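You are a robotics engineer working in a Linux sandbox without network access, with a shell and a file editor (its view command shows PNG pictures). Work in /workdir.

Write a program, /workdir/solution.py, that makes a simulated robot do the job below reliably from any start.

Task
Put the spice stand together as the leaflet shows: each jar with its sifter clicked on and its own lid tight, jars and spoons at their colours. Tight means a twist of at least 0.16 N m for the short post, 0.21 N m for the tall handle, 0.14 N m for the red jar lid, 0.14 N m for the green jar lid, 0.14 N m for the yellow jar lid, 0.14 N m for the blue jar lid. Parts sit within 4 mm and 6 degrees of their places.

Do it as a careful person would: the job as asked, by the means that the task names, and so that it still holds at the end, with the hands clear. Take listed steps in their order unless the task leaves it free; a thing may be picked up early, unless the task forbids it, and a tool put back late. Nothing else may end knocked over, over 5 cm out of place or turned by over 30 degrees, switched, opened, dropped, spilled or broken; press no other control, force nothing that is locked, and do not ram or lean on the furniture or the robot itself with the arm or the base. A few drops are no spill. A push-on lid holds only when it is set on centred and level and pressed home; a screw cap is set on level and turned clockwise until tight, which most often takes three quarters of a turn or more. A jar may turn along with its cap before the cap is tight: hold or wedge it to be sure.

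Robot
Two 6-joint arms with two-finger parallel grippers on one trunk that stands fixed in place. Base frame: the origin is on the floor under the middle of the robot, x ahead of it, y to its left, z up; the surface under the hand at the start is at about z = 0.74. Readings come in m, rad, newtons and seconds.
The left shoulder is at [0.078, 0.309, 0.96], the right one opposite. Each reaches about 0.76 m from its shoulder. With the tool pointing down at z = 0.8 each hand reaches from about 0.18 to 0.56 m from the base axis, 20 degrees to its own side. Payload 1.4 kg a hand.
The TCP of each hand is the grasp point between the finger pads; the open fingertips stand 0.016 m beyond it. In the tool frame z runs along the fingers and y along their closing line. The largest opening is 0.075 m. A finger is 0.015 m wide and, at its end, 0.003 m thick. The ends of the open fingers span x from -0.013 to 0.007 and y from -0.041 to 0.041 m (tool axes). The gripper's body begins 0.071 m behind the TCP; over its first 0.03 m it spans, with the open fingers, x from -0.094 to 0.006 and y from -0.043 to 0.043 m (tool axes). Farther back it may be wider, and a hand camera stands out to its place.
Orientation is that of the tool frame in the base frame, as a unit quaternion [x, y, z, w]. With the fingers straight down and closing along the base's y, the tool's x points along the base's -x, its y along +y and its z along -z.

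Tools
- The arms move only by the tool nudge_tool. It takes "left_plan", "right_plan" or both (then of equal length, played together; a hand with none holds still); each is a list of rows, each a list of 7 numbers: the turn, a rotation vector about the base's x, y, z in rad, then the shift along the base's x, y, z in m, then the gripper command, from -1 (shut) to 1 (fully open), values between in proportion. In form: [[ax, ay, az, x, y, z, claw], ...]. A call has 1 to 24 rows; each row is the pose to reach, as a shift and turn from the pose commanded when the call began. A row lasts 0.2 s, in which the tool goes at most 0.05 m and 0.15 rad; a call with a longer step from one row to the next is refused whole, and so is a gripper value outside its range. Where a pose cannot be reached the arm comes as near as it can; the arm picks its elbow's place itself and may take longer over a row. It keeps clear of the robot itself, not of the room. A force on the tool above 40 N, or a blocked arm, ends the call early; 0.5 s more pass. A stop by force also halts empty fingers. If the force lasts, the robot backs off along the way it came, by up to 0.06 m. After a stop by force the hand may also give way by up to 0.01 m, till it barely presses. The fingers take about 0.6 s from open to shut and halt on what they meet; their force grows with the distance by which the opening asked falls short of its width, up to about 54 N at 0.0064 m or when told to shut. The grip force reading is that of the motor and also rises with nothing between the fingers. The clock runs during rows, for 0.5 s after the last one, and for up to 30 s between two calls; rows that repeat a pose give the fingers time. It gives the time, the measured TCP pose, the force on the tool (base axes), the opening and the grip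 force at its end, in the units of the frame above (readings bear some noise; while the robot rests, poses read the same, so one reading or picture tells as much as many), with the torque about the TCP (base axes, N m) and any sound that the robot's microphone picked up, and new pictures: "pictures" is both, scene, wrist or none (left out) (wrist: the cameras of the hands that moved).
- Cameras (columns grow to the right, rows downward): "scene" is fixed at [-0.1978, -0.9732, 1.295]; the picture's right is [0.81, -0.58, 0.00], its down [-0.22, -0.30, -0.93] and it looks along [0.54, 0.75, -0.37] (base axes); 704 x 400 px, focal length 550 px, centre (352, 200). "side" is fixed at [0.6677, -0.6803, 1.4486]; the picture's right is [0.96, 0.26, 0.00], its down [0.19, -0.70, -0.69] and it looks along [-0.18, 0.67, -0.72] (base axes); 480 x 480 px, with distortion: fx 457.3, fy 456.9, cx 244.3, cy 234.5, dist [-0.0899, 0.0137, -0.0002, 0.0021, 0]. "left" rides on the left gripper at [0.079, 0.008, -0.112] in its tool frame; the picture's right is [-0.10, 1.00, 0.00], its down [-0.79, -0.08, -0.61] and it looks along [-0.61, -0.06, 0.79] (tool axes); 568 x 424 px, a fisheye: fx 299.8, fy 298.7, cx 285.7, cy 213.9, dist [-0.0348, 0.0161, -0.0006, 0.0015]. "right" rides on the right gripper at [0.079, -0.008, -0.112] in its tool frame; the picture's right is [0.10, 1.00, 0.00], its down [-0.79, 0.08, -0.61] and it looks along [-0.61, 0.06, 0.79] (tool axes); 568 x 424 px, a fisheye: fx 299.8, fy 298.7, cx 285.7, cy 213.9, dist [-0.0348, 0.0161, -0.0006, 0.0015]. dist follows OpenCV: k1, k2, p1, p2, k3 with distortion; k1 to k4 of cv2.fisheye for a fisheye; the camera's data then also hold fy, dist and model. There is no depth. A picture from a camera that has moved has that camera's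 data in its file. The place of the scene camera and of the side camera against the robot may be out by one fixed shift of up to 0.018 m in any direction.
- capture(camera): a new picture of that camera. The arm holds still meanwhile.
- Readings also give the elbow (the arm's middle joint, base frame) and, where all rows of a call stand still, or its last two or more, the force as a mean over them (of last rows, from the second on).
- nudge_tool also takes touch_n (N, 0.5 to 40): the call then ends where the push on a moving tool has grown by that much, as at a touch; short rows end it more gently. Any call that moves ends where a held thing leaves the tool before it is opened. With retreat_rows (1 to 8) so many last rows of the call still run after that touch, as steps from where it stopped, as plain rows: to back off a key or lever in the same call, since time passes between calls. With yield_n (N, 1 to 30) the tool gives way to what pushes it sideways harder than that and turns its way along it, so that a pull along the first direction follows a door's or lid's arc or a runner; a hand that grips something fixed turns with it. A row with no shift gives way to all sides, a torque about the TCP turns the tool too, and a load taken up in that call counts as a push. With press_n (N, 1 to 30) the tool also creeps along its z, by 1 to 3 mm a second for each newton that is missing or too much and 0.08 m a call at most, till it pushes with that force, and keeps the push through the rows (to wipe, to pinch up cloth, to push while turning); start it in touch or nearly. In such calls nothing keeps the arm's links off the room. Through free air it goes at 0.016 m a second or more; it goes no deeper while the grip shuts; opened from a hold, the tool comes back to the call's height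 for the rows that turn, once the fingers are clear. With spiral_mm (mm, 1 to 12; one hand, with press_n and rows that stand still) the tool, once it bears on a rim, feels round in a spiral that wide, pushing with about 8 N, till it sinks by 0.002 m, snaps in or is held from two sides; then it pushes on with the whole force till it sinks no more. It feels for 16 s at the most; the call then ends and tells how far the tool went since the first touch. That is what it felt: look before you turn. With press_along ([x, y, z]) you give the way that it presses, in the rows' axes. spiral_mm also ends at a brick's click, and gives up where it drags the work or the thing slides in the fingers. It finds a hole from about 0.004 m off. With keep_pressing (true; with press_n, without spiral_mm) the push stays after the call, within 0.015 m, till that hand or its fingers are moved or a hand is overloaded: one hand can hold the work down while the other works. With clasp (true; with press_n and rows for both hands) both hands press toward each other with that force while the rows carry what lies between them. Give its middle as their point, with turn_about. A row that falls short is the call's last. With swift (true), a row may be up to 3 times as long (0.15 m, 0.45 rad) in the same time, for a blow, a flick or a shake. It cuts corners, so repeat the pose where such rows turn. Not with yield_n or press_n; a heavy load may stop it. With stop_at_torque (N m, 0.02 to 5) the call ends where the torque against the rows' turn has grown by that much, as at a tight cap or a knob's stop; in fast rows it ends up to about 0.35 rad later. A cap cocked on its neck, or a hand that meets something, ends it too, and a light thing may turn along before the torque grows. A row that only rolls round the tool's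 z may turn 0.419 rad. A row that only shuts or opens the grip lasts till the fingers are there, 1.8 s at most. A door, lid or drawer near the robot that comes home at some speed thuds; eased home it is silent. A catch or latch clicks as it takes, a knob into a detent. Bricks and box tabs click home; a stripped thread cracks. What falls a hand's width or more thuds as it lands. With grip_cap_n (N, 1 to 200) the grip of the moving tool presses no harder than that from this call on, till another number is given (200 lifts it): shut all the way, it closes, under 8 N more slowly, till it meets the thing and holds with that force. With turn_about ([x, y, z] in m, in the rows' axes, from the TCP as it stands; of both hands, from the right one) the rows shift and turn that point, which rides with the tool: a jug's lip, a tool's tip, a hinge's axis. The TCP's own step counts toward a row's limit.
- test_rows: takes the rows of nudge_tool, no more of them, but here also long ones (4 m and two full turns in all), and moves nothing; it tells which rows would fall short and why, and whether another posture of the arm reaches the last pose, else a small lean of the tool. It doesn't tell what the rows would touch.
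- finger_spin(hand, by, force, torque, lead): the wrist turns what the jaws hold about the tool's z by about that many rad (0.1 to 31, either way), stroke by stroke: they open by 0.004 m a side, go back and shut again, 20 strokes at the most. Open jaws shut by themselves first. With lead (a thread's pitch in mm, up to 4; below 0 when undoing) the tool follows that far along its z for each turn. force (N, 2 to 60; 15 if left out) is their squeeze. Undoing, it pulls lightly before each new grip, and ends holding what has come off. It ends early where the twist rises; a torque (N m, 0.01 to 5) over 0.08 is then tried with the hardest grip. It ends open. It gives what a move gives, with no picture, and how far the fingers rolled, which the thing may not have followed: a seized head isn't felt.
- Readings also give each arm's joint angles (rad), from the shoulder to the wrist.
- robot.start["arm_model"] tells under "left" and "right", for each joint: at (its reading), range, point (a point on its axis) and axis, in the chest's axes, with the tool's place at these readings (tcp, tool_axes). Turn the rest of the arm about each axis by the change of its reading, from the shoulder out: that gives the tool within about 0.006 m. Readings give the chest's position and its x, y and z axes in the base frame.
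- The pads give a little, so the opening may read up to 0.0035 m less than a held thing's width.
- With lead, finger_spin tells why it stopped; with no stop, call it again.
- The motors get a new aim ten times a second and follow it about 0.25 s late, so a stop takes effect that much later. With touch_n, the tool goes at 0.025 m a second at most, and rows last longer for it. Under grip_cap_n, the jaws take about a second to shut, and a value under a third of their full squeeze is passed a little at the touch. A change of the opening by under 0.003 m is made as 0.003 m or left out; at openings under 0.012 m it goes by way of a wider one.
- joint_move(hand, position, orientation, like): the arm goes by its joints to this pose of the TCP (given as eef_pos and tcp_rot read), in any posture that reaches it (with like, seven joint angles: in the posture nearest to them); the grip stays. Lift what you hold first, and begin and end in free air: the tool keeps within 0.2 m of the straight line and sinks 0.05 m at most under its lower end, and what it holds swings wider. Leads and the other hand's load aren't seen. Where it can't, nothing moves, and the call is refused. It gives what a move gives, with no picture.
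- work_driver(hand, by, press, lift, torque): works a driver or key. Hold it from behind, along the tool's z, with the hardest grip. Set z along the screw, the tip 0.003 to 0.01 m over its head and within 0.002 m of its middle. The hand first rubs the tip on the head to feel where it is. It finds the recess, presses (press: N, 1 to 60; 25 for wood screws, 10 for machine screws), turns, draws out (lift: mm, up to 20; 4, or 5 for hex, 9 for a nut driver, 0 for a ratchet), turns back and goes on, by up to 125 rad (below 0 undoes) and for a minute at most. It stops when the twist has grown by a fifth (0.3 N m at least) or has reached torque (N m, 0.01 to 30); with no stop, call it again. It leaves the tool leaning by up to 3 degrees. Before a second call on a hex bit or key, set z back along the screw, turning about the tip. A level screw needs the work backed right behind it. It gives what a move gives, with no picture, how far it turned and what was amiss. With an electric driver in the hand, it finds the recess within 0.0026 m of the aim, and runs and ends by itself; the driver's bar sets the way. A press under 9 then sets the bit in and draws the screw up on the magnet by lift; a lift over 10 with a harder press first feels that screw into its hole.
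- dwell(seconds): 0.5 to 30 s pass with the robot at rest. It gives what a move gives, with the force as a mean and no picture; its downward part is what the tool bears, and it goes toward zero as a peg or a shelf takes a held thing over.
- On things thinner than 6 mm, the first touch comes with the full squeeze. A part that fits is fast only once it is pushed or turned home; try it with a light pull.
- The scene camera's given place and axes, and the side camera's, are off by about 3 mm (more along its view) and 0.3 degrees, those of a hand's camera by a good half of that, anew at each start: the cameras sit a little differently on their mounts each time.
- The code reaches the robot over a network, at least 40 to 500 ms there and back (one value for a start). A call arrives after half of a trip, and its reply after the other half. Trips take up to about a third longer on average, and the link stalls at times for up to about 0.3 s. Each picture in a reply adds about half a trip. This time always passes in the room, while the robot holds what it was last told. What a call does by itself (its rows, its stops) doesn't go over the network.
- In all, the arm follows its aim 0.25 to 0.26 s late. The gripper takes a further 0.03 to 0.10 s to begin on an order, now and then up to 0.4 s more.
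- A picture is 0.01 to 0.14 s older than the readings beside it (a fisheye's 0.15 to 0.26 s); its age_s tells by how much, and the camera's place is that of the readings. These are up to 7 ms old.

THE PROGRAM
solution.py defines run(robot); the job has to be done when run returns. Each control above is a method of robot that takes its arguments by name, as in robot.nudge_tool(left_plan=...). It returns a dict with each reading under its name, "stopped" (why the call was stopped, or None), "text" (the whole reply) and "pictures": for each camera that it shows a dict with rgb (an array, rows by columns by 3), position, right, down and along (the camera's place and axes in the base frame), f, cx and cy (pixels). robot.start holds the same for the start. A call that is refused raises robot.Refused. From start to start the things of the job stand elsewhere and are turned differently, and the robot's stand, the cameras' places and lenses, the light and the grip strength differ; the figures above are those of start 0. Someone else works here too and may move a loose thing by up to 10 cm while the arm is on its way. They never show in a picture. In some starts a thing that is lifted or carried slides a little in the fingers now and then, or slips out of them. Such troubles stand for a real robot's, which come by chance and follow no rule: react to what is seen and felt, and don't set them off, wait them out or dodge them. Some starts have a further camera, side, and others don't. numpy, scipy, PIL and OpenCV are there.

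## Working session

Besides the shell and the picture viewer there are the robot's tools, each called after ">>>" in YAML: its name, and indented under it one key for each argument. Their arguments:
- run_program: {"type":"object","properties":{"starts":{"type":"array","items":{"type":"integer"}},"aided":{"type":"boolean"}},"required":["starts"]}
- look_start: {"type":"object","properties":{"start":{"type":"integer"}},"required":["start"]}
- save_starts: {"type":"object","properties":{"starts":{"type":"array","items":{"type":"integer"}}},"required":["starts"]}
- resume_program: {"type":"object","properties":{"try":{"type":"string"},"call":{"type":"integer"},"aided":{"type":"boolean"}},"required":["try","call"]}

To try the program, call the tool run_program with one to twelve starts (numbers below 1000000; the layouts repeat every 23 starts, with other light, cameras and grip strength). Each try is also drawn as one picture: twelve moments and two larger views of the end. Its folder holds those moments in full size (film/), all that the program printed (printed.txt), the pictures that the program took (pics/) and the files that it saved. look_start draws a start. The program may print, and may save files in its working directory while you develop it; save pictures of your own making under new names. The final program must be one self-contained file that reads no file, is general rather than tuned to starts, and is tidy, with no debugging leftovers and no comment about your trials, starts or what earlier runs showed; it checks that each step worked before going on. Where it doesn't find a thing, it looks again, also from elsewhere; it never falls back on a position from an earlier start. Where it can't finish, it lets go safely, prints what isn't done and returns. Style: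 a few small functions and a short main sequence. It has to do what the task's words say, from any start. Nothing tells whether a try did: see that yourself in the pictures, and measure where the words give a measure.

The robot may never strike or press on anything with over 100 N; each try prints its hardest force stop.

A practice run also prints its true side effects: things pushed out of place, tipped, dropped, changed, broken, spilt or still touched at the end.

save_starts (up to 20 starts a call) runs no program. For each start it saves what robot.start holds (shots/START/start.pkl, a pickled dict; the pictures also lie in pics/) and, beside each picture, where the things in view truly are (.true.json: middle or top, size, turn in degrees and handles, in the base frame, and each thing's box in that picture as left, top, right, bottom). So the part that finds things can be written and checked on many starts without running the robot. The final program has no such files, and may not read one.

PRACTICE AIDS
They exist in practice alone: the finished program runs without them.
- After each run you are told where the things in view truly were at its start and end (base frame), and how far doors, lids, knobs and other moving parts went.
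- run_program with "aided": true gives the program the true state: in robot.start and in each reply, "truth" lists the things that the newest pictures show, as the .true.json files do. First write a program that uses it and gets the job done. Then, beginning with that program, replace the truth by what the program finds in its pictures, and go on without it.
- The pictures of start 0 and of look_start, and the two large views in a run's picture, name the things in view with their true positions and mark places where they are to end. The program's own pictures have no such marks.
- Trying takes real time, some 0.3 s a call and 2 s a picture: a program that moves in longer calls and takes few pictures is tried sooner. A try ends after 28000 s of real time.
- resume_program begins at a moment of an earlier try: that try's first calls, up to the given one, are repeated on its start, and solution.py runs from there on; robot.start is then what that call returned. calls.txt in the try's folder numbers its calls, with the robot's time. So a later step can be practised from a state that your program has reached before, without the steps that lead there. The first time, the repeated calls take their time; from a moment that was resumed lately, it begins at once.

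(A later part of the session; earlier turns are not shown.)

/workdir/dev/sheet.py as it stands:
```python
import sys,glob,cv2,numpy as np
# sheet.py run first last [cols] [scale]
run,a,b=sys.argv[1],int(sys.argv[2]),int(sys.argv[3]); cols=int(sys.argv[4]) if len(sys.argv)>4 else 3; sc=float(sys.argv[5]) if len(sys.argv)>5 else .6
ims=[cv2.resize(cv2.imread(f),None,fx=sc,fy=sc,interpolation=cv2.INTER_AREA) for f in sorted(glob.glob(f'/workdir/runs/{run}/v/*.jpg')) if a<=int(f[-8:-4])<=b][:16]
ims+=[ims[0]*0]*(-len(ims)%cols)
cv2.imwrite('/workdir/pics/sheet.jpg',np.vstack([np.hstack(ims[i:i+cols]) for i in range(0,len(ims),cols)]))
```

>>> run_program:
  starts: [142,96,119,134,88,126,103,94]

```text
start 142: the program ran to its end; ended at 2132 s after 964 calls; force stops 0; side effects: none; picture: runs/055_start142/film.png
truly, at the start (base frame, m): spice stand base middle [0.462, 0.019, 0.754], turned 48.0 degrees; holder plate middle [0.405, 0.229, 0.763], turned -44.0 degrees; paprika spice jar middle [0.377, -0.134, 0.785], turned -42.0 degrees; red measuring spoon middle [0.196, 0.056, 0.746], turned -134.0 degrees; sage spice jar middle [0.438, -0.175, 0.785], turned 0.0 degrees; green measuring spoon middle [0.225, 0.108, 0.746], turned -134.0 degrees; mustard spice jar middle [0.541, -0.103, 0.785], turned -69.0 degrees; yellow measuring spoon middle [0.271, 0.132, 0.745], turned -134.0 degrees; allspice spice jar middle [0.645, 0.0, 0.785], turned 75.0 degrees; blue measuring spoon middle [0.287, 0.172, 0.745], turned -133.0 degrees; short post middle [0.737, 0.036, 0.753], turned 71.0 degrees; tall handle middle [0.585, 0.105, 0.753], turned -13.0 degrees; white sifter middle [0.311, -0.061, 0.744], turned -16.0 degrees; red jar lid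 middle [0.653, -0.107, 0.75], turned 144.0 degrees; white sifter middle [0.305, 0.034, 0.744], turned 135.0 degrees; green jar lid middle [0.753, -0.045, 0.75], turned -39.0 degrees
truly, at the end (base frame, m): spice stand base middle [0.417, 0.023, 0.754], turned 45.0 degrees; holder plate middle [0.4, 0.232, 0.763], turned -39.0 degrees; paprika spice jar middle [0.377, -0.134, 0.785], turned -42.0 degrees; red measuring spoon middle [0.196, 0.056, 0.746], turned -134.0 degrees; sage spice jar middle [0.438, -0.175, 0.785], turned 0.0 degrees; green measuring spoon middle [0.225, 0.108, 0.746], turned -134.0 degrees; mustard spice jar middle [0.284, 0.039, 0.785], turned -39.0 degrees; yellow measuring spoon middle [0.513, -0.146, 0.745], turned 40.0 degrees; allspice spice jar middle [0.3, 0.096, 0.785], turned 84.0 degrees; blue measuring spoon middle [0.269, 0.171, 0.745], turned -20.0 degrees; short post middle [0.795, 0.014, 0.753], turned 161.0 degrees; tall handle middle [0.585, 0.105, 0.753], turned -13.0 degrees; white sifter middle [0.311, -0.061, 0.744], turned -16.0 degrees; red jar lid middle [0.517, 0.107, 0.75], turned 159.0 degrees; white sifter middle [0.266, -0.01, 0.744], turned 22.0 degrees; green jar lid middle [0.665, -0.008, 0.763], turned 117.0 degrees
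[767 1711s] TROUBLE no hand can bring the post to its place
[769 1714s] TROUBLE no hand can bring the post to its place
[806 1791s] TROUBLE no hand can bring the post to its place
[876 1944s] TROUBLE no hand can bring the post to its place
[878 1950s] TROUBLE no hand can bring the post to its place
[880 1953s] TROUBLE no hand can bring the post to its place
[917 2031s] TROUBLE no hand can bring the post to its place
[919 2037s] TROUBLE no hand can bring the post to its place
[921 2041s] TROUBLE no hand can bring the post to its place
[959 2119s] TROUBLE no hand can bring the post to its place
[959 2119s] GAVE UP post
[964 2132s] END real 2155 cpu 244 pics 531 moves 1304 MB 278

start 96: the program ran to its end; ended at 1396 s after 659 calls; force stops 0; side effects: none; picture: runs/055_start96/film.png
truly, at the start (base frame, m): spice stand base middle [0.462, 0.019, 0.754], turned 48.0 degrees; holder plate middle [0.405, 0.229, 0.763], turned -44.0 degrees; paprika spice jar middle [0.377, -0.134, 0.785], turned -42.0 degrees; red measuring spoon middle [0.196, 0.056, 0.746], turned -134.0 degrees; sage spice jar middle [0.438, -0.175, 0.785], turned 0.0 degrees; green measuring spoon middle [0.225, 0.108, 0.746], turned -134.0 degrees; mustard spice jar middle [0.541, -0.103, 0.785], turned -69.0 degrees; yellow measuring spoon middle [0.271, 0.132, 0.745], turned -134.0 degrees; allspice spice jar middle [0.645, 0.0, 0.785], turned 75.0 degrees; blue measuring spoon middle [0.287, 0.172, 0.745], turned -133.0 degrees; short post middle [0.737, 0.036, 0.753], turned 71.0 degrees; tall handle middle [0.585, 0.105, 0.753], turned -13.0 degrees; white sifter middle [0.311, -0.061, 0.744], turned -16.0 degrees; red jar lid middle [0.653, -0.107, 0.75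], turned 144.0 degrees; white sifter middle [0.305, 0.034, 0.744], turned 135.0 degrees; green jar lid middle [0.753, -0.045, 0.75], turned -39.0 degrees
truly, at the end (base frame, m): spice stand base middle [0.401, 0.009, 0.754], turned 48.0 degrees; holder plate middle [0.408, 0.225, 0.763], turned -39.0 degrees; paprika spice jar middle [0.377, -0.134, 0.785], turned -42.0 degrees; red measuring spoon middle [0.196, 0.056, 0.746], turned -134.0 degrees; sage spice jar middle [0.438, -0.175, 0.785], turned 0.0 degrees; green measuring spoon middle [0.582, -0.059, 0.746], turned 100.0 degrees; mustard spice jar middle [0.533, 0.018, 0.785], turned -23.0 degrees; yellow measuring spoon middle [0.532, -0.118, 0.745], turned 100.0 degrees; allspice spice jar middle [0.534, 0.217, 0.785], turned 104.0 degrees; blue measuring spoon middle [0.251, 0.154, 0.745], turned 160.0 degrees; short post middle [0.401, 0.009, 0.786], turned -152.0 degrees; tall handle middle [0.585, 0.105, 0.753], turned -13.0 degrees; white sifter middle [0.528, -0.167, 0.744], turned -142.0 degrees; red jar lid middle [0.52, 0.074, 0.75], turned 129.0 degrees; white sifter middle [0.535, 0.165, 0.744], turned 10.0 degrees; green jar lid middle [0.682, -0.089, 0.75], turned -36.0 degrees
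[94 225s] TROUBLE something has been moved
[659 1396s] END real 1617 cpu 175 pics 308 moves 1065 MB 266

start 119: the program ran to its end; ended at 1213 s after 539 calls; force stops 0; side effects: none; picture: runs/055_start119/film.png
truly, at the start (base frame, m): spice stand base middle [0.462, 0.019, 0.754], turned 48.0 degrees; holder plate middle [0.405, 0.229, 0.763], turned -44.0 degrees; paprika spice jar middle [0.377, -0.134, 0.785], turned -42.0 degrees; red measuring spoon middle [0.196, 0.056, 0.746], turned -134.0 degrees; sage spice jar middle [0.438, -0.175, 0.785], turned 0.0 degrees; green measuring spoon middle [0.225, 0.108, 0.746], turned -134.0 degrees; mustard spice jar middle [0.541, -0.103, 0.785], turned -69.0 degrees; yellow measuring spoon middle [0.271, 0.132, 0.745], turned -134.0 degrees; allspice spice jar middle [0.645, 0.0, 0.785], turned 75.0 degrees; blue measuring spoon middle [0.287, 0.172, 0.745], turned -133.0 degrees; short post middle [0.737, 0.036, 0.753], turned 71.0 degrees; tall handle middle [0.585, 0.105, 0.753], turned -13.0 degrees; white sifter middle [0.311, -0.061, 0.744], turned -16.0 degrees; red jar lid middle [0.653, -0.107, 0.75], turned 144.0 degrees; white sifter middle [0.305, 0.034, 0.744], turned 135.0 degrees; green jar lid middle [0.753, -0.045, 0.75], turned -39.0 degrees
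truly, at the end (base frame, m): spice stand base middle [0.416, 0.025, 0.754], turned 44.0 degrees; holder plate middle [0.408, 0.228, 0.763], turned -41.0 degrees; paprika spice jar middle [0.377, -0.134, 0.785], turned -42.0 degrees; red measuring spoon middle [0.196, 0.056, 0.746], turned -134.0 degrees; sage spice jar middle [0.438, -0.175, 0.785], turned 0.0 degrees; green measuring spoon middle [0.225, 0.108, 0.746], turned -134.0 degrees; mustard spice jar middle [0.27, 0.197, 0.785], turned -82.0 degrees; yellow measuring spoon middle [0.51, -0.148, 0.745], turned 40.0 degrees; allspice spice jar middle [0.512, 0.117, 0.785], turned 89.0 degrees; blue measuring spoon middle [0.545, -0.115, 0.745], turned 42.0 degrees; short post middle [0.416, 0.025, 0.786], turned -15.0 degrees; tall handle middle [0.585, 0.105, 0.753], turned -13.0 degrees; white sifter middle [0.311, -0.061, 0.744], turned -16.0 degrees; red jar lid middle [0.286, 0.046, 0.75], turned -156.0 degrees; white sifter middle [0.537, 0.163, 0.744], turned 145.0 degrees; green jar lid middle [0.688, -0.072, 0.75], turned -37.0 degrees
[539 1213s] END real 1439 cpu 161 pics 245 moves 950 MB 283

start 134: the program ran to its end; ended at 5671 s after 1983 calls; force stops 0; side effects: none; picture: runs/055_start134/film.png
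truly, at the start (base frame, m): spice stand base middle [0.445, -0.014, 0.754], turned -45.0 degrees; holder plate middle [0.41, 0.237, 0.763], turned -50.0 degrees; paprika spice jar middle [0.443, -0.225, 0.785], turned -43.0 degrees; red measuring spoon middle [0.217, 0.022, 0.746], turned -147.0 degrees; sage spice jar middle [0.482, -0.167, 0.785], turned -63.0 degrees; green measuring spoon middle [0.246, 0.095, 0.746], turned -136.0 degrees; mustard spice jar middle [0.568, -0.104, 0.785], turned -32.0 degrees; yellow measuring spoon middle [0.265, 0.142, 0.745], turned -135.0 degrees; allspice spice jar middle [0.665, -0.063, 0.785], turned -59.0 degrees; blue measuring spoon middle [0.302, 0.176, 0.745], turned -141.0 degrees; short post middle [0.615, 0.003, 0.753], turned -5.0 degrees; tall handle middle [0.571, 0.123, 0.753], turned -40.0 degrees; white sifter middle [0.327, -0.068, 0.744], turned -131.0 degrees; red jar lid middle [0.658, -0.174, 0.75], turned 81.0 degrees; white sifter middle [0.319, 0.034, 0.744], turned 137.0 degrees; green jar lid middle [0.749, -0.029, 0.75], turned -24.0 degrees
truly, at the end (base frame, m): spice stand base middle [0.431, -0.041, 0.754], turned -44.0 degrees; holder plate middle [0.41, 0.237, 0.763], turned -50.0 degrees; paprika spice jar middle [0.443, -0.225, 0.785], turned -43.0 degrees; red measuring spoon middle [0.217, 0.022, 0.746], turned -147.0 degrees; sage spice jar middle [0.482, -0.167, 0.785], turned -63.0 degrees; green measuring spoon middle [0.246, 0.095, 0.746], turned -136.0 degrees; mustard spice jar middle [0.448, 0.093, 0.785], turned -16.0 degrees; yellow measuring spoon middle [0.265, 0.142, 0.745], turned -135.0 degrees; allspice spice jar middle [0.535, 0.172, 0.785], turned 1.0 degrees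; blue measuring spoon middle [0.302, 0.176, 0.745], turned -141.0 degrees; short post middle [0.109, -0.153, 0.059], turned 179.0 degrees; tall handle middle [0.571, 0.123, 0.753], turned -40.0 degrees; white sifter middle [0.501, 0.122, 0.744], turned -151.0 degrees; red jar lid middle [0.658, -0.174, 0.75], turned 81.0 degrees; white sifter middle [0.319, 0.034, 0.744], turned 137.0 degrees; green jar lid middle [0.674, -0.058, 0.75], turned -23.0 degrees
[826 2318s] TROUBLE the post or its place is not in sight
[917 2582s] TROUBLE the post or its place is not in sight
[1106 3135s] TROUBLE the post or its place is not in sight
[1293 3707s] TROUBLE the post or its place is not in sight
[1493 4311s] TROUBLE the post or its place is not in sight
[1591 4594s] TROUBLE the post or its place is not in sight
[1777 5139s] TROUBLE the right arm was stopped
[1822 5234s] TROUBLE the right arm was stopped
[1824 5236s] TROUBLE no hand can bring the post to its place
[1978 5662s] TROUBLE the right arm was stopped
[1978 5662s] GAVE UP post
[1983 5671s] END real 6420 cpu 1136 pics 1058 moves 4133 MB 302

start 88: the program ran to its end; ended at 945 s after 436 calls; force stops 0; side effects: none; picture: runs/055_start88/film.png
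truly, at the start (base frame, m): spice stand base middle [0.445, -0.014, 0.754], turned -45.0 degrees; holder plate middle [0.41, 0.237, 0.763], turned -50.0 degrees; paprika spice jar middle [0.443, -0.225, 0.785], turned -43.0 degrees; red measuring spoon middle [0.217, 0.022, 0.746], turned -147.0 degrees; sage spice jar middle [0.482, -0.167, 0.785], turned -63.0 degrees; green measuring spoon middle [0.246, 0.095, 0.746], turned -136.0 degrees; mustard spice jar middle [0.568, -0.104, 0.785], turned -32.0 degrees; yellow measuring spoon middle [0.265, 0.142, 0.745], turned -135.0 degrees; allspice spice jar middle [0.665, -0.063, 0.785], turned -59.0 degrees; blue measuring spoon middle [0.302, 0.176, 0.745], turned -141.0 degrees; short post middle [0.615, 0.003, 0.753], turned -5.0 degrees; tall handle middle [0.571, 0.123, 0.753], turned -40.0 degrees; white sifter middle [0.327, -0.068, 0.744], turned -131.0 degrees; red jar lid middle [0.658, -0.174, 0.75], turned 81.0 degrees; white sifter middle [0.319, 0.034, 0.744], turned 137.0 degrees; green jar lid middle [0.749, -0.029, 0.75], turned -24.0 degrees
truly, at the end (base frame, m): spice stand base middle [0.426, -0.049, 0.754], turned -48.0 degrees; holder plate middle [0.41, 0.237, 0.763], turned -50.0 degrees; paprika spice jar middle [0.443, -0.225, 0.785], turned -43.0 degrees; red measuring spoon middle [0.217, 0.022, 0.746], turned -147.0 degrees; sage spice jar middle [0.482, -0.167, 0.785], turned -63.0 degrees; green measuring spoon middle [0.246, 0.095, 0.746], turned -136.0 degrees; mustard spice jar middle [0.284, -0.051, 0.785], turned 13.0 degrees; yellow measuring spoon middle [0.265, 0.142, 0.745], turned -135.0 degrees; allspice spice jar middle [0.447, 0.096, 0.785], turned -59.0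 degrees; blue measuring spoon middle [0.302, 0.176, 0.745], turned -141.0 degrees; short post middle [0.426, -0.049, 0.786], turned 161.0 degrees; tall handle middle [0.571, 0.123, 0.753], turned -40.0 degrees; white sifter middle [0.504, 0.123, 0.744], turned -79.0 degrees; red jar lid middle [0.658, -0.174, 0.75], turned 81.0 degrees; white sifter middle [0.319, 0.034, 0.744], turned 137.0 degrees; green jar lid middle [0.68, -0.059, 0.75], turned -26.0 degrees
[436 945s] END real 1124 cpu 117 pics 171 moves 747 MB 263

start 126: the program ran to its end; ended at 1529 s after 598 calls; force stops 0; side effects: none; picture: runs/055_start126/film.png
truly, at the start (base frame, m): spice stand base middle [0.507, 0.089, 0.754], turned -47.0 degrees; holder plate middle [0.374, 0.247, 0.761], turned -52.0 degrees; paprika spice jar middle [0.438, -0.104, 0.785], turned 74.0 degrees; red measuring spoon middle [0.203, 0.087, 0.746], turned -134.0 degrees; sage spice jar middle [0.534, -0.073, 0.785], turned -54.0 degrees; green measuring spoon middle [0.272, 0.188, 0.746], turned -129.0 degrees; mustard spice jar middle [0.594, -0.022, 0.785], turned -40.0 degrees; yellow measuring spoon middle [0.302, 0.23, 0.745], turned -129.0 degrees; allspice spice jar middle [0.681, -0.008, 0.785], turned -56.0 degrees; blue measuring spoon middle [0.33, 0.268, 0.745], turned -129.0 degrees; short post middle [0.646, 0.113, 0.753], turned -42.0 degrees; tall handle middle [0.402, -0.006, 0.753], turned -86.0 degrees; white sifter middle [0.298, 0.003, 0.744], turned 130.0 degrees; red jar lid middle [0.641, -0.074, 0.75], turned 133.0 degrees; white sifter middle [0.333, 0.092, 0.744], turned 134.0 degrees; green jar lid middle [0.738, 0.072, 0.75], turned -157.0 degrees
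truly, at the end (base frame, m): spice stand base middle [0.434, 0.069, 0.754], turned -52.0 degrees; holder plate middle [0.374, 0.247, 0.761], turned -52.0 degrees; paprika spice jar middle [0.438, -0.104, 0.785], turned 74.0 degrees; red measuring spoon middle [0.203, 0.087, 0.746], turned -134.0 degrees; sage spice jar middle [0.534, -0.073, 0.785], turned -54.0 degrees; green measuring spoon middle [0.272, 0.188, 0.746], turned -129.0 degrees; mustard spice jar middle [0.594, -0.022, 0.785], turned -40.0 degrees; yellow measuring spoon middle [0.302, 0.23, 0.745], turned -129.0 degrees; allspice spice jar middle [0.681, -0.008, 0.785], turned -56.0 degrees; blue measuring spoon middle [0.33, 0.268, 0.745], turned -129.0 degrees; short post middle [0.434, 0.069, 0.786], turned 165.0 degrees; tall handle middle [0.524, -0.135, 0.753], turned -140.0 degrees; white sifter middle [0.298, 0.003, 0.744], turned 130.0 degrees; red jar lid middle [0.641, -0.074, 0.75], turned 133.0 degrees; white sifter middle [0.38, -0.071, 0.744], turned -14.0 degrees; green jar lid middle [0.695, 0.087, 0.763], turned -116.0 degrees
[598 1529s] END real 1595 cpu 159 pics 335 moves 1021 MB 267

start 103: the program ran to its end; ended at 967 s after 427 calls; force stops 0; side effects: none; picture: runs/055_start103/film.png
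truly, at the start (base frame, m): spice stand base middle [0.507, 0.089, 0.754], turned -47.0 degrees; holder plate middle [0.374, 0.247, 0.761], turned -52.0 degrees; paprika spice jar middle [0.438, -0.104, 0.785], turned 74.0 degrees; red measuring spoon middle [0.203, 0.087, 0.746], turned -134.0 degrees; sage spice jar middle [0.534, -0.073, 0.785], turned -54.0 degrees; green measuring spoon middle [0.272, 0.188, 0.746], turned -129.0 degrees; mustard spice jar middle [0.594, -0.022, 0.785], turned -40.0 degrees; yellow measuring spoon middle [0.302, 0.23, 0.745], turned -129.0 degrees; allspice spice jar middle [0.681, -0.008, 0.785], turned -56.0 degrees; blue measuring spoon middle [0.33, 0.268, 0.745], turned -129.0 degrees; short post middle [0.646, 0.113, 0.753], turned -42.0 degrees; tall handle middle [0.402, -0.006, 0.753], turned -86.0 degrees; white sifter middle [0.298, 0.003, 0.744], turned 130.0 degrees; red jar lid middle [0.641, -0.074, 0.75], turned 133.0 degrees; white sifter middle [0.333, 0.092, 0.744], turned 134.0 degrees; green jar lid middle [0.738, 0.072, 0.75], turned -157.0 degrees
truly, at the end (base frame, m): spice stand base middle [0.448, 0.083, 0.754], turned -49.0 degrees; holder plate middle [0.374, 0.247, 0.761], turned -52.0 degrees; paprika spice jar middle [0.438, -0.104, 0.785], turned 74.0 degrees; red measuring spoon middle [0.203, 0.087, 0.746], turned -134.0 degrees; sage spice jar middle [0.534, -0.073, 0.785], turned -54.0 degrees; green measuring spoon middle [0.272, 0.188, 0.746], turned -129.0 degrees; mustard spice jar middle [0.594, -0.022, 0.785], turned -40.0 degrees; yellow measuring spoon middle [0.302, 0.23, 0.745], turned -129.0 degrees; allspice spice jar middle [0.681, -0.008, 0.785], turned -56.0 degrees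; blue measuring spoon middle [0.33, 0.268, 0.745], turned -129.0 degrees; short post middle [0.448, 0.083, 0.786], turned 150.0 degrees; tall handle middle [0.261, 0.124, 0.753], turned 69.0 degrees; white sifter middle [0.298, 0.003, 0.744], turned 130.0 degrees; red jar lid middle [0.641, -0.074, 0.75], turned 133.0 degrees; white sifter middle [0.383, -0.067, 0.744], turned 12.0 degrees; green jar lid middle [0.706, 0.082, 0.75], turned -158.0 degrees
[98 253s] TROUBLE something has been moved
[427 967s] END real 1144 cpu 125 pics 210 moves 728 MB 242

start 94: the program ran to its end; ended at 1163 s after 505 calls; force stops 0; side effects: none; picture: runs/055_start94/film.png
truly, at the start (base frame, m): spice stand base middle [0.506, -0.078, 0.754], turned -89.0 degrees; holder plate middle [0.576, 0.129, 0.763], turned -173.0 degrees; paprika spice jar middle [0.367, -0.153, 0.785], turned 11.0 degrees; red measuring spoon middle [0.385, 0.165, 0.746], turned 178.0 degrees; sage spice jar middle [0.496, -0.231, 0.785], turned -85.0 degrees; green measuring spoon middle [0.437, 0.16, 0.746], turned 180.0 degrees; mustard spice jar middle [0.603, -0.231, 0.785], turned -58.0 degrees; yellow measuring spoon middle [0.491, 0.164, 0.746], turned 179.0 degrees; allspice spice jar middle [0.646, -0.013, 0.785], turned -64.0 degrees; blue measuring spoon middle [0.554, 0.174, 0.745], turned -173.0 degrees; short post middle [0.732, -0.032, 0.753], turned -91.0 degrees; tall handle middle [0.725, -0.346, 0.753], turned -82.0 degrees; white sifter middle [0.361, 0.052, 0.744], turned 16.0 degrees; red jar lid middle [0.539, -0.323, 0.75], turned -16.0 degrees; white sifter middle [0.44, 0.067, 0.744], turned 68.0 degrees; green jar lid middle [0.755,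 -0.24, 0.75], turned -23.0 degrees
truly, at the end (base frame, m): spice stand base middle [0.442, -0.082, 0.754], turned -93.0 degrees; holder plate middle [0.576, 0.129, 0.763], turned -173.0 degrees; paprika spice jar middle [0.618, -0.317, 0.785], turned -4.0 degrees; red measuring spoon middle [0.385, 0.165, 0.746], turned 178.0 degrees; sage spice jar middle [0.496, -0.231, 0.785], turned -85.0 degrees; green measuring spoon middle [0.437, 0.16, 0.746], turned 180.0 degrees; mustard spice jar middle [0.684, -0.3, 0.785], turned -22.0 degrees; yellow measuring spoon middle [0.491, 0.164, 0.746], turned 179.0 degrees; allspice spice jar middle [0.646, -0.013, 0.785], turned -64.0 degrees; blue measuring spoon middle [0.554, 0.174, 0.745], turned -173.0 degrees; short post middle [0.442, -0.082, 0.786], turned 36.0 degrees; tall handle middle [0.725, -0.346, 0.753], turned -82.0 degrees; white sifter middle [0.361, 0.052, 0.744], turned 16.0 degrees; red jar lid middle [0.539, -0.323, 0.75], turned -16.0 degrees; white sifter middle [0.44, 0.067, 0.744], turned 68.0 degrees; green jar lid middle [0.711, -0.245, 0.75], turned -20.0 degrees
[250 613s] TROUBLE something has been moved
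[505 1163s] END real 1292 cpu 145 pics 243 moves 820 MB 314
```

```bash
cd /workdir; for s in 142 96 119 134 88 126 103 94; do echo "== $s"; grep -A16 PULL runs/055_start$s/log.txt | grep -E "PULL|push \[|look green lid|settle" | awk '/PULL/{print; n=0; next} /settle/{print $1,$2,$NF; next} /push/{print; n++; next} n==2{print; n++}' | cut -c1-125; done
```

```text
== 142
[238 542s] CARRY r green lid PULL t-67 p67 i67 -> up [0.72, -0.04]
[253 581s] 0.10
[255 585s]   push [-0. -0. -3.] off [-0.9 -1.8  0.5] rot [-0.3  1.   0.3] F [-0.2, -0.1, 5.4] Mz 0.02 axis 0.02
[256 588s]   push [-1. -1. -3.] off [ 1.1  2.7 -0.1] rot [ 0.4 -0.1  0.7] F [10.0, 4.8, -2.4] Mz 0.03 axis 0.03
[260 594s]   look green lid 0.96 moved [  5.3 -18.2   0. ] 0.0deg low:
[296 669s] CARRY r green lid PULL t55 p55 i52 -> up [0.68, -0.07]
[304 694s] 0.25
[306 697s]   push [-0. -0. -3.] off [-0.2  0.5  2. ] rot [0.2 0.4 0. ] F [-6.8, -3.0, 6.7] Mz 0.08 axis 0.09
[307 701s]   push [-1. -1. -3.] off [-1.2 -1.  -2.3] rot [-0.3  0.6 -0.1] F [2.5, 1.5, 1.6] Mz 0.09 axis 0.09
[311 706s]   look green lid 0.11 moved [-0.  -0.  -0.1] 0.0deg low:
[348 784s] CARRY r green lid PULL t55 p55 i52 -> up [0.69, -0.07]
[357 810s] 0.22
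[359 814s]   push [-0. -0. -3.] off [0.2 1.4 2.8] rot [-0.  -0.1  0.1] F [-4.1, -0.9, 5.8] Mz 0.08 axis 0.07
[360 817s]   push [-1. -1. -3.] off [-1.9  0.5 -1.5] rot [-0.3  0.4 -0.1] F [3.0, 0.3, 1.3] Mz 0.15 axis 0.15
[364 822s]   look green lid 0.15 moved [-0. -0. -0.] 0.0deg low:
[399 897s] CARRY r green lid PULL t55 p55 i52 -> up [0.69, -0.06]
[409 925s] 0.21
[411 929s]   push [-0. -0. -3.] off [-0.4  1.7  4.1] rot [-0.2  0.3  0.1] F [-2.7, 0.2, 4.8] Mz -0.01 axis -0.02
[412 932s]   push [-1. -1. -3.] off [-4.6 -0.7 -5.4] rot [-0.7  1.6 -0.2] F [2.9, 1.4, 2.6] Mz 0.17 axis 0.17
[416 937s]   look green lid 0.09 moved [ 0.  0. -0.] 0.0deg low:
[451 1008s] CARRY r green lid PULL t55 p55 i52 -> up [0.69, -0.06]
[460 1035s] 0.22
[462 1038s]   push [-0. -0. -3.] off [-1.1  2.8  3.3] rot [-0.   0.1 -0. ] F [-0.4, -0.5, 4.3] Mz 0.03 axis 0.03
[463 1041s]   push [-1. -1. -3.] off [-12.3  -4.2 -18.2] rot [-1.7  3.2 -0.5] F [2.5, 0.5, -0.3] Mz 0.00 axis 0.00
[467 1046s]   look green lid 0.05 moved [0. 0. 0.] 0.0deg low: post 0.40
[504 1126s] CARRY r green lid PULL t55 p55 i52 -> up [0.66, -0.04]
[513 1152s] 0.27
[515 1155s]   push [-0. -0. -3.] off [ 0.6 -0.1  2.1] rot [-0.   0.   0.4] F [-10.9, -5.5, 8.9] Mz 0.05 axis 0.06
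[516 1159s]   push [-1. -1. -3.] off [ -8.7  -4.2 -18.8] rot [-1.5  2.7  0. ] F [5.5, 3.3, -0.6] Mz 0.06 axis 0.06
[520 1164s]   look green lid 0.00 moved [ 0. -0. -0.] 0.0deg low:
== 96
[316 656s] CARRY r green lid PULL t67 p67 i67 -> up [0.72, -0.05]
[330 694s] 0.11
[332 697s]   push [-0. -0. -3.] off [ 2.7 -2.5  4.1] rot [-0.3 -0.2 -0.1] F [-1.9, -0.1, 4.2] Mz -0.03 axis -0.03
[333 701s]   push [-1. -1. -3.] off [-0.2  3.7 -3.5] rot [-0.   0.4  0.8] F [6.2, 3.7, -0.1] Mz -0.01 axis -0.01
[337 706s]   look green lid 0.81 moved [  3.6 -16.    0. ] 0.0deg low: post 0.31
[373 780s] CARRY r green lid PULL t55 p55 i52 -> up [0.68, -0.07]
[383 814s] 0.25
[385 817s]   push [-0. -0. -3.] off [-0.5 -1.   3.4] rot [-0.3  0.2 -0.2] F [-3.6, -2.1, 5.4] Mz 0.11 axis 0.12
[386 820s]   push [-1. -1. -3.] off [-0.5 -2.3 -0.2] rot [-0.3 -0.2 -0.5] F [5.3, 1.8, 0.9] Mz 0.09 axis 0.09
[390 825s]   look green lid 0.97 moved [ 4.7  2.2 -0.1] 0.0deg low:
[398 842s] 0.55
== 119
[243 521s] CARRY r green lid PULL t-67 p67 i67 -> up [0.72, -0.05]
[258 560s] 0.14
[260 563s]   push [-0. -0. -3.] off [-3.7  9.8 -1.8] rot [0.4 0.1 1.5] F [7.9, 4.1, -0.6] Mz -0.08 axis -0.12
[261 566s]   push [-1. -0. -3.] off [0.3 1.  1. ] rot [ 0.1 -0.3 -0. ] F [6.1, 1.9, 1.1] Mz 0.02 axis 0.02
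[265 571s]   look green lid 1.00 moved [ 8.5  2.1 -0. ] 0.0deg low:
[265 571s] CARRY r green lid PULL t55 p55 i52 -> up [0.68, -0.06]
[279 614s] 0.23
[281 617s]   push [-0. -0. -3.] off [-0.1  0.   2.4] rot [ 0.1  0.2 -0.2] F [-7.5, -2.5, 6.6] Mz 0.07 axis 0.07
[282 621s]   push [-1. -1. -3.] off [-0.5 -0.8 -0.3] rot [-0.2  0.3 -0.3] F [0.9, 0.9, 3.4] Mz 0.09 axis 0.09
[286 626s]   look green lid 1.00 moved [ 8.5  3.5 -0. ] 0.0deg low: post 0.47
[294 647s] 0.36
== 134
[170 396s] CARRY r green lid PULL t-62 p62 i62 -> up [0.7, -0.03]
[177 415s] 0.17
[179 418s]   push [-0. -0. -3.] off [0.  1.3 1.4] rot [-0.3  0.1 -0. ] F [-8.7, -3.6, 6.4] Mz 0.06 axis 0.09
[180 421s]   push [-1. -1. -3.] off [ 0.7  1.6 -0.8] rot [-0.2 -0.4 -0. ] F [6.8, 1.4, 0.8] Mz 0.00 axis 0.00
[184 426s]   look green lid 1.00 moved [ 4.4  3.6 -0. ] 0.0deg low: post 0.48
[184 426s] CARRY r green lid PULL t-55 p55 i45 -> up [0.66, -0.05]
[196 456s] 0.21
[198 459s]   push [-0. -0. -3.] off [0.  0.4 3.7] rot [-0.1  0.2 -0.1] F [-0.2, -0.9, 5.0] Mz 0.03 axis 0.04
[199 463s]   push [-1. -1. -3.] off [ 0.7 -0.2  0.1] rot [-0.3  0.1 -0.5] F [6.3, 2.3, 0.7] Mz 0.05 axis 0.05
[203 467s]   look green lid 0.90 moved [1.4 0.3 0. ] 0.0deg low:
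[212 501s] 0.27
== 88
[178 407s] CARRY r green lid PULL t-62 p62 i62 -> up [0.7, -0.03]
[184 425s] 0.17
[186 428s]   push [-0. -0. -3.] off [-1.  -0.1  1.1] rot [-0.2 -0.   0.4] F [-5.1, -1.8, 5.9] Mz -0.07 axis -0.05
[187 431s]   push [-1. -1. -3.] off [1.1 1.6 0.1] rot [ 0.2 -0.3  0.3] F [6.2, 2.5, 0.6] Mz -0.06 axis -0.06
[191 436s]   look green lid 1.00 moved [ 3.8  3.1 -0. ] 0.0deg low:
[191 436s] CARRY r green lid PULL t-55 p55 i45 -> up [0.66, -0.05]
[202 473s] 0.22
[204 476s]   push [-0. -0. -3.] off [1.4 0.4 4.2] rot [ 0.  -0.4  0.1] F [-3.3, -1.9, 5.9] Mz 0.00 axis 0.01
[205 480s]   push [-1. -1. -3.] off [ 1.3 -0.6 -0.4] rot [-0.1 -0.3 -0.3] F [5.5, 2.3, 1.2] Mz 0.08 axis 0.08
[209 485s]   look green lid 0.90 moved [ 5.3 -0.6 -0. ] 0.0deg low:
[220 522s] 0.32
== 126
[200 518s] CARRY l green lid PULL t-62 p62 i50 -> up [0.7, 0.08]
[209 545s] 0.20
[211 549s]   push [-0. -0. -3.] off [ 0.5 -0.6  2.4] rot [-0.2 -0.2 -0.1] F [-3.2, 1.0, 6.0] Mz 0.02 axis 0.02
[212 552s]   push [-1.  0. -3.] off [-10.9   1.  -20.1] rot [ 0.6  2.7 -0.4] F [6.4, -2.5, -0.1] Mz 0.05 axis 0.05
[216 559s]   look green lid 0.08 moved [-0.  0. -0.] 0.0deg low:
[252 649s] CARRY l green lid PULL t-67 p67 i53 -> up [0.7, 0.08]
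[264 697s] 0.24
[266 700s]   push [-0. -0. -3.] off [ 2.4 -0.3  2.5] rot [ 0.1 -0.2  0.3] F [-7.6, 1.8, 7.0] Mz 0.01 axis 0.02
[267 704s]   push [-1.  0. -3.] off [-0.4 -2.1 -0.3] rot [-0.1  0.1 -0.7] F [4.4, -2.1, 1.8] Mz 0.08 axis 0.08
[271 710s]   look green lid 0.88 moved [ 34.6 -11.    0. ] 0.0deg low:
[271 710s] CARRY l green lid PULL t-62 p62 i50 -> up [0.69, 0.08]
[279 733s] 0.23
[281 737s]   push [-0. -0. -3.] off [ 0.8 -0.5  2.9] rot [-0.   0.1  0.1] F [-0.9, 1.3, 5.1] Mz -0.11 axis -0.12
[282 741s]   push [-1.  0. -3.] off [-10.8   0.7 -19.7] rot [ 0.9  3.  -0.1] F [5.4, -2.8, -1.4] Mz 0.01 axis 0.01
[286 747s]   look green lid 0.14 moved [ 0. -0.  0.] 0.0deg low:
[321 830s] CARRY l green lid PULL t-62 p62 i50 -> up [0.69, 0.08]
[330 863s] 0.24
[332 867s]   push [-0. -0. -3.] off [ 0.8 -0.7  3.2] rot [ 0.1 -0.  -0.3] F [-4.1, 2.6, 5.7] Mz -0.01 axis -0.03
[333 871s]   push [-1.  0. -3.] off [-10.5   1.1 -20. ] rot [ 0.8  3.3 -0.7] F [3.4, -1.9, 0.4] Mz 0.09 axis 0.09
[337 877s]   look green lid 0.14 moved [0. 0. 0.] 0.0deg low:
[373 962s] CARRY l green lid PULL t-62 p62 i50 -> up [0.68, 0.08]
[382 995s] 0.26
[384 999s]   push [-0. -0. -3.] off [ 0.8 -1.1  2.7] rot [ 0.  -0.1 -0.1] F [-5.9, 1.8, 5.4] Mz 0.01 axis 0.01
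[385 1002s]   push [-1.  0. -3.] off [-10.9   0.2 -19.8] rot [ 0.7  3.2 -0.3] F [3.8, -1.9, -0.4] Mz 0.09 axis 0.09
[389 1009s]   look green lid 0.19 moved [ 0. -0. -0.] 0.0deg low:
[423 1087s] CARRY l green lid PULL t-55 p55 i45 -> up [0.68, 0.08]
[432 1120s] 0.19
[434 1123s]   push [-0. -0. -3.] off [0.6 1.1 3. ] rot [ 0.4 -0.3  0.1] F [0.0, 0.5, 5.8] Mz -0.03 axis -0.04
[435 1127s]   push [-1.  0. -3.] off [-6.9  2.3 -8.7] rot [ 0.3  2.  -0.5] F [2.1, -0.7, 2.2] Mz 0.08 axis 0.08
[439 1133s]   look green lid 0.05 moved [ 0. -0.  0.] 0.0deg low:
== 103
[281 640s] CARRY l green lid PULL t-63 p62 i50 -> up [0.7, 0.08]
[290 665s] 0.20
[292 668s]   push [-0. -0. -3.] off [-0.9 -0.1  2.7] rot [0.2 0.3 0. ] F [-1.1, 0.1, 5.2] Mz -0.02 axis -0.02
[293 672s]   push [-1.  0. -3.] off [ 0.2 -1.2 -1.5] rot [ 0.  -0.1 -0.4] F [7.0, -3.0, 1.0] Mz 0.06 axis 0.06
[297 678s]   look green lid 0.97 moved [ 8.5 -3.4  0. ] 0.0deg low:
[305 703s] 0.79
== 94
[164 413s] CARRY r green lid PULL t55 p55 i52 -> up [0.72, -0.22]
[174 447s] 0.22
[176 450s]   push [-0. -0. -3.] off [3.8 2.1 9.8] rot [ 0.7 -0.7  0.3] F [-7.8, -1.2, 7.4] Mz -0.02 axis -0.02
[177 453s]   push [-1. -0. -3.] off [-4.3  0.1 -9.3] rot [ 0.3  1.4 -0.3] F [6.2, 0.4, 0.8] Mz 0.04 axis 0.04
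[181 458s]   look green lid 0.88 moved [ 3.8 -2.5 -0.1] 0.0deg low: post 0.23
[189 484s] 0.40
```

```bash
cd /workdir && awk '/MOUNT post/{f=1} f' runs/055_start134/log.txt | head -40 | cut -c1-180; echo; awk '/CARRY l post/{f=1} f' runs/055_start142/log.txt | head -36 | cut -c1-180
```

```text
[203 467s] MOUNT post real 589 cpu 89 pics 115 moves 301 MB 218
[203 467s] CARRY r post h21 t-120 p33 i15 -> lying [0.27, -0.06]
[205 489s]   look post 0.83 moved [-0.  -0.  -0.1] 0.0deg low:
[207 493s]   look green jar 0.63 moved [-0.1  0.   0. ] 0.0deg low:
[209 497s]   look post 0.83 moved [-0. -0.  0.] 0.0deg low:
[211 500s]   look post 0.76 moved [-0. -0.  0.] 0.0deg low:
[212 501s]   settle 1 [-0.2  0.5  0.2] bias [-1.3 -1.   5.8 -7.2 -1.2  0. ] spare 0.27
[214 503s]   settle 1 [-0.1 -1.  -0.7] bias [-1.2 -1.   5.2 -7.5 -2.8  0.3] spare 0.23
[215 504s]   look post 0.90 moved [ 0.  0. -0.] 0.0deg low:
[218 507s]   settle 2 [-0.8  0.4 -0.1] bias [-1.1  0.7  4.8 -5.7 -1.7  0.1] spare 0.23
[219 509s]   grip 26.3 F 4
[220 510s]   grip 25.5 F 33
[222 512s]   look post 1.00 moved [-0.2 -0.3 -0. ] 0.4deg low:
[225 520s]   look post 0.91 moved [-0.5 -1.3 -0.9] 0.5deg low:
[227 522s]   look post 0.96 moved [-0.6 -1.4 -0.7] 0.3deg low:
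[229 525s]   push at [145.1  47.8  -2.3] F [-2.8, 0.3, 9.2]
[233 530s]   look post 0.74 moved [ 5.  -1.7 -0.2] 0.1deg low: plate 0.35
[233 530s] MOVE l post h30 t44 p46 i0 -> up [0.42, -0.03]
[237 545s]   look post 0.76 moved [-0.1  0.   0. ] 0.7deg low:
[239 550s]   look yellow jar 0.60 moved [ 0.1  0.2 -0.1] 0.0deg low:
[241 555s]   look post 0.83 moved [-0.1  0.1 -0.1] 0.1deg low:
[243 558s]   look post 0.73 moved [-0.1  0.   0. ] 0.1deg low:
[244 559s]   settle 1 [ 1.  -0.5  1.1] bias [-0.6 -1.1 -1.8  1.7 -2.  -3. ] spare 0.74
[245 561s]   grip 25.5 F 36
[247 563s]   look post 0.89 moved [-0.2  1.  -1.2] 0.5deg low:
[248 566s]   robot: stopped in row 8 (left hand): the held thing left the tool; the commanded pose is now the measured one heard: thud
[249 566s] TROUBLE the left arm was stopped
[252 569s] SEARCH
[286 637s]   find post 0.26 [0.499, -0.309] axis 144 16
[293 662s]   find post 0.19 [0.477, -0.29] up 3
[293 662s]   look post 0.22 moved [-0. -0. -0.] 0.0deg low:
[293 662s]   look post 0.23 moved [-0. -0.  0.] 0.0deg low:
[293 662s]   look post 0.36 moved [-0.1 -0.  -0.1] 0.0deg low:
[293 662s]   find post 0.21 [0.158, -0.018] up 19
[301 694s]   find post 0.17 [0.142, -0.592] axis 99 3
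[301 694s]   look post -1.00 moved [-0. -0.  0.] 0.0deg low:
[301 694s]   look post -1.00 moved [0. 0. 0.] 0.0deg low:
[301 694s]   look post -1.00 moved [ 0.   0.  -0.1] 0.0deg low:
[301 694s]   find post 0.22 [0.513, -0.148] up 22
[309 728s]   find post 0.19 [0.079, -0.601] up 3

[660 1468s] CARRY l post h53 t-105 p51 i50 -> lying [0.56, 0.03]
[663 1492s]   look post 0.63 moved [ 0.  0. -0.] 0.0deg low: green lid 0.35
[665 1495s]   look post 0.66 moved [-0.  0. -0.] 0.0deg low: green lid 0.36
[667 1498s]   look post 0.57 moved [-0.  0. -0.] 0.0deg low: green lid 0.48
[668 1499s]   settle 1 [ 0.2  0.6 -1.8] bias [-1.8  3.1 -6.   4.  -4.9 -3.2] spare 0.23
[672 1504s]   settle 3 [-0.2  1.3 -0.9] bias [-1.7  2.9 -9.1  3.8 -4.1 -3.9] spare 0.16
[673 1505s]   look post 0.44 moved [-0.  0.  0.] 0.0deg low: green lid 0.24
[677 1510s]   settle 3 [ 0.2 -0.2 -1.4] bias [-1.1 -3.9 15.3 -3.7 -1.4 -0.9] spare 0.13
[678 1511s]   grip 0.0 F 26
[679 1512s]   grip 0.0 F 25
[679 1512s] TROUBLE the fingers missed the post
[684 1518s] SEARCH
[720 1595s]   find blue jar 0.39 [0.303, 0.105] up 16
[729 1627s]   find post 0.37 [0.801, 0.032] axis 71 3
[729 1627s]   look post 0.53 moved [ 3.5 -1.   0. ] 2.4deg low: green lid 0.24
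[729 1627s]   look post 0.53 moved [-1.5  1.  -0. ] 0.5deg low: green lid 0.14
[729 1627s]   look post 0.79 moved [-0.3 -0.2 -0. ] 0.5deg low: green lid 0.09
[729 1627s]   lost: []
[729 1627s] MOUNT post real 1699 cpu 195 pics 412 moves 1015 MB 274
[729 1627s] TROUBLE no hand can bring the post to its place
[731 1633s] SEARCH
[765 1705s]   find blue jar 0.41 [0.302, 0.105] up 16
[765 1705s]   lost: []
[765 1705s] MOUNT post real 1763 cpu 201 pics 431 moves 1055 MB 274
[765 1705s] TROUBLE no hand can bring the post to its place
[767 1711s] MOUNT post real 1768 cpu 203 pics 431 moves 1058 MB 278
[767 1711s] TROUBLE no hand can bring the post to its place
[769 1714s] MOUNT post real 1772 cpu 204 pics 431 moves 1060 MB 278
[769 1714s] TROUBLE no hand can bring the post to its place
[771 1718s] SEARCH
[806 1791s]   find blue jar 0.41 [0.303, 0.105] up 16
[806 1791s]   lost: []
[806 1791s] MOUNT post real 1835 cpu 210 pics 450 moves 1099 MB 278
[806 1791s] TROUBLE no hand can bring the post to its place
[808 1798s] SEARCH
[844 1872s]   find blue jar 0.38 [0.303, 0.106] up 16
```

```bash
cd /workdir && python3 dev/sheet.py 055_start142 660 690 3 0.6 && cp pics/sheet.jpg pics/sheet_a.jpg && python3 dev/sheet.py 055_start142 240 262 3 0.6; sed -n '/\[238 /,/\[296 /p' runs/055_start142/log.txt | cut -c1-170; sed -n '/\[243 /,/\[265 /p' runs/055_start119/log.txt | cut -c1-170; ls runs/055_start142/pics | wc -l; ls runs/055_start142/film
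```

```text
[238 542s]   look yellow jar 0.80 moved [ 0.4 -0.8  0.1] 0.1deg low:
[238 542s] CARRY r green lid PULL t-67 p67 i67 -> up [0.72, -0.04]
[239 548s]   grip 0.0 F 0
[242 555s]   look green lid 1.00 moved [ 0.   0.1 -0.1] 0.0deg low:
[244 562s]   look green jar 0.69 moved [-0.1  0.1  0.1] 0.0deg low:
[246 566s]   look blue jar 0.79 moved [0. 0. 0.] 0.1deg low:
[249 576s]   look green lid 1.00 moved [ 0.  0. -0.] 0.0deg low:
[253 581s]   settle 4 [ 0.8 -1.2  1.8] bias [ -1.4   6.5 -21.6   5.9  -3.2  -0.6] spare 0.10
[254 582s]   look green lid 0.16 moved [-0.  0.  0.] 0.0deg low:
[255 585s]   push [-0. -0. -3.] off [-0.9 -1.8  0.5] rot [-0.3  1.   0.3] F [-0.2, -0.1, 5.4] Mz 0.02 axis 0.02
[256 588s]   push [-1. -1. -3.] off [ 1.1  2.7 -0.1] rot [ 0.4 -0.1  0.7] F [10.0, 4.8, -2.4] Mz 0.03 axis 0.03
[260 594s]   look green lid 0.96 moved [  5.3 -18.2   0. ] 0.0deg low:
[260 594s] SEARCH
[296 669s]   lost: []
[243 521s]   look blue jar 0.83 moved [-0.1 -1.1  0.1] 0.1deg low:
[243 521s] CARRY r green lid PULL t-67 p67 i67 -> up [0.72, -0.05]
[244 528s]   grip 0.0 F 36
[246 534s]   look green lid 0.98 moved [ 0.   0.  -0.1] 0.0deg low: post 0.49
[249 543s]   look green jar 0.55 moved [ 0.   0.  -0.1] 0.0deg low: post 0.48
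[251 549s]   look yellow jar 0.80 moved [-0.  0. -0.] 0.0deg low: post 0.45
[253 554s]   look green lid 1.00 moved [-0.  0. -0.] 0.0deg low:
[258 560s]   settle 5 [0.5 0.5 1.9] bias [-0.3 -0.   1.  -0.8  1.6  1. ] spare 0.14
[259 561s]   look green lid 0.97 moved [ -3.7 -12.1   0. ] 0.0deg low:
[260 563s]   push [-0. -0. -3.] off [-3.7  9.8 -1.8] rot [0.4 0.1 1.5] F [7.9, 4.1, -0.6] Mz -0.08 axis -0.12
[261 566s]   push [-1. -0. -3.] off [0.3 1.  1. ] rot [ 0.1 -0.3 -0. ] F [6.1, 1.9, 1.1] Mz 0.02 axis 0.02
[265 571s]   look green lid 1.00 moved [ 8.5  2.1 -0. ] 0.0deg low:
734
00_0s.png
01_55s.png
02_135s.png
03_228s.png
04_368s.png
05_506s.png
06_773s.png
07_1007s.png
08_1242s.png
09_1533s.png
10_1797s.png
11_2132s.png
```

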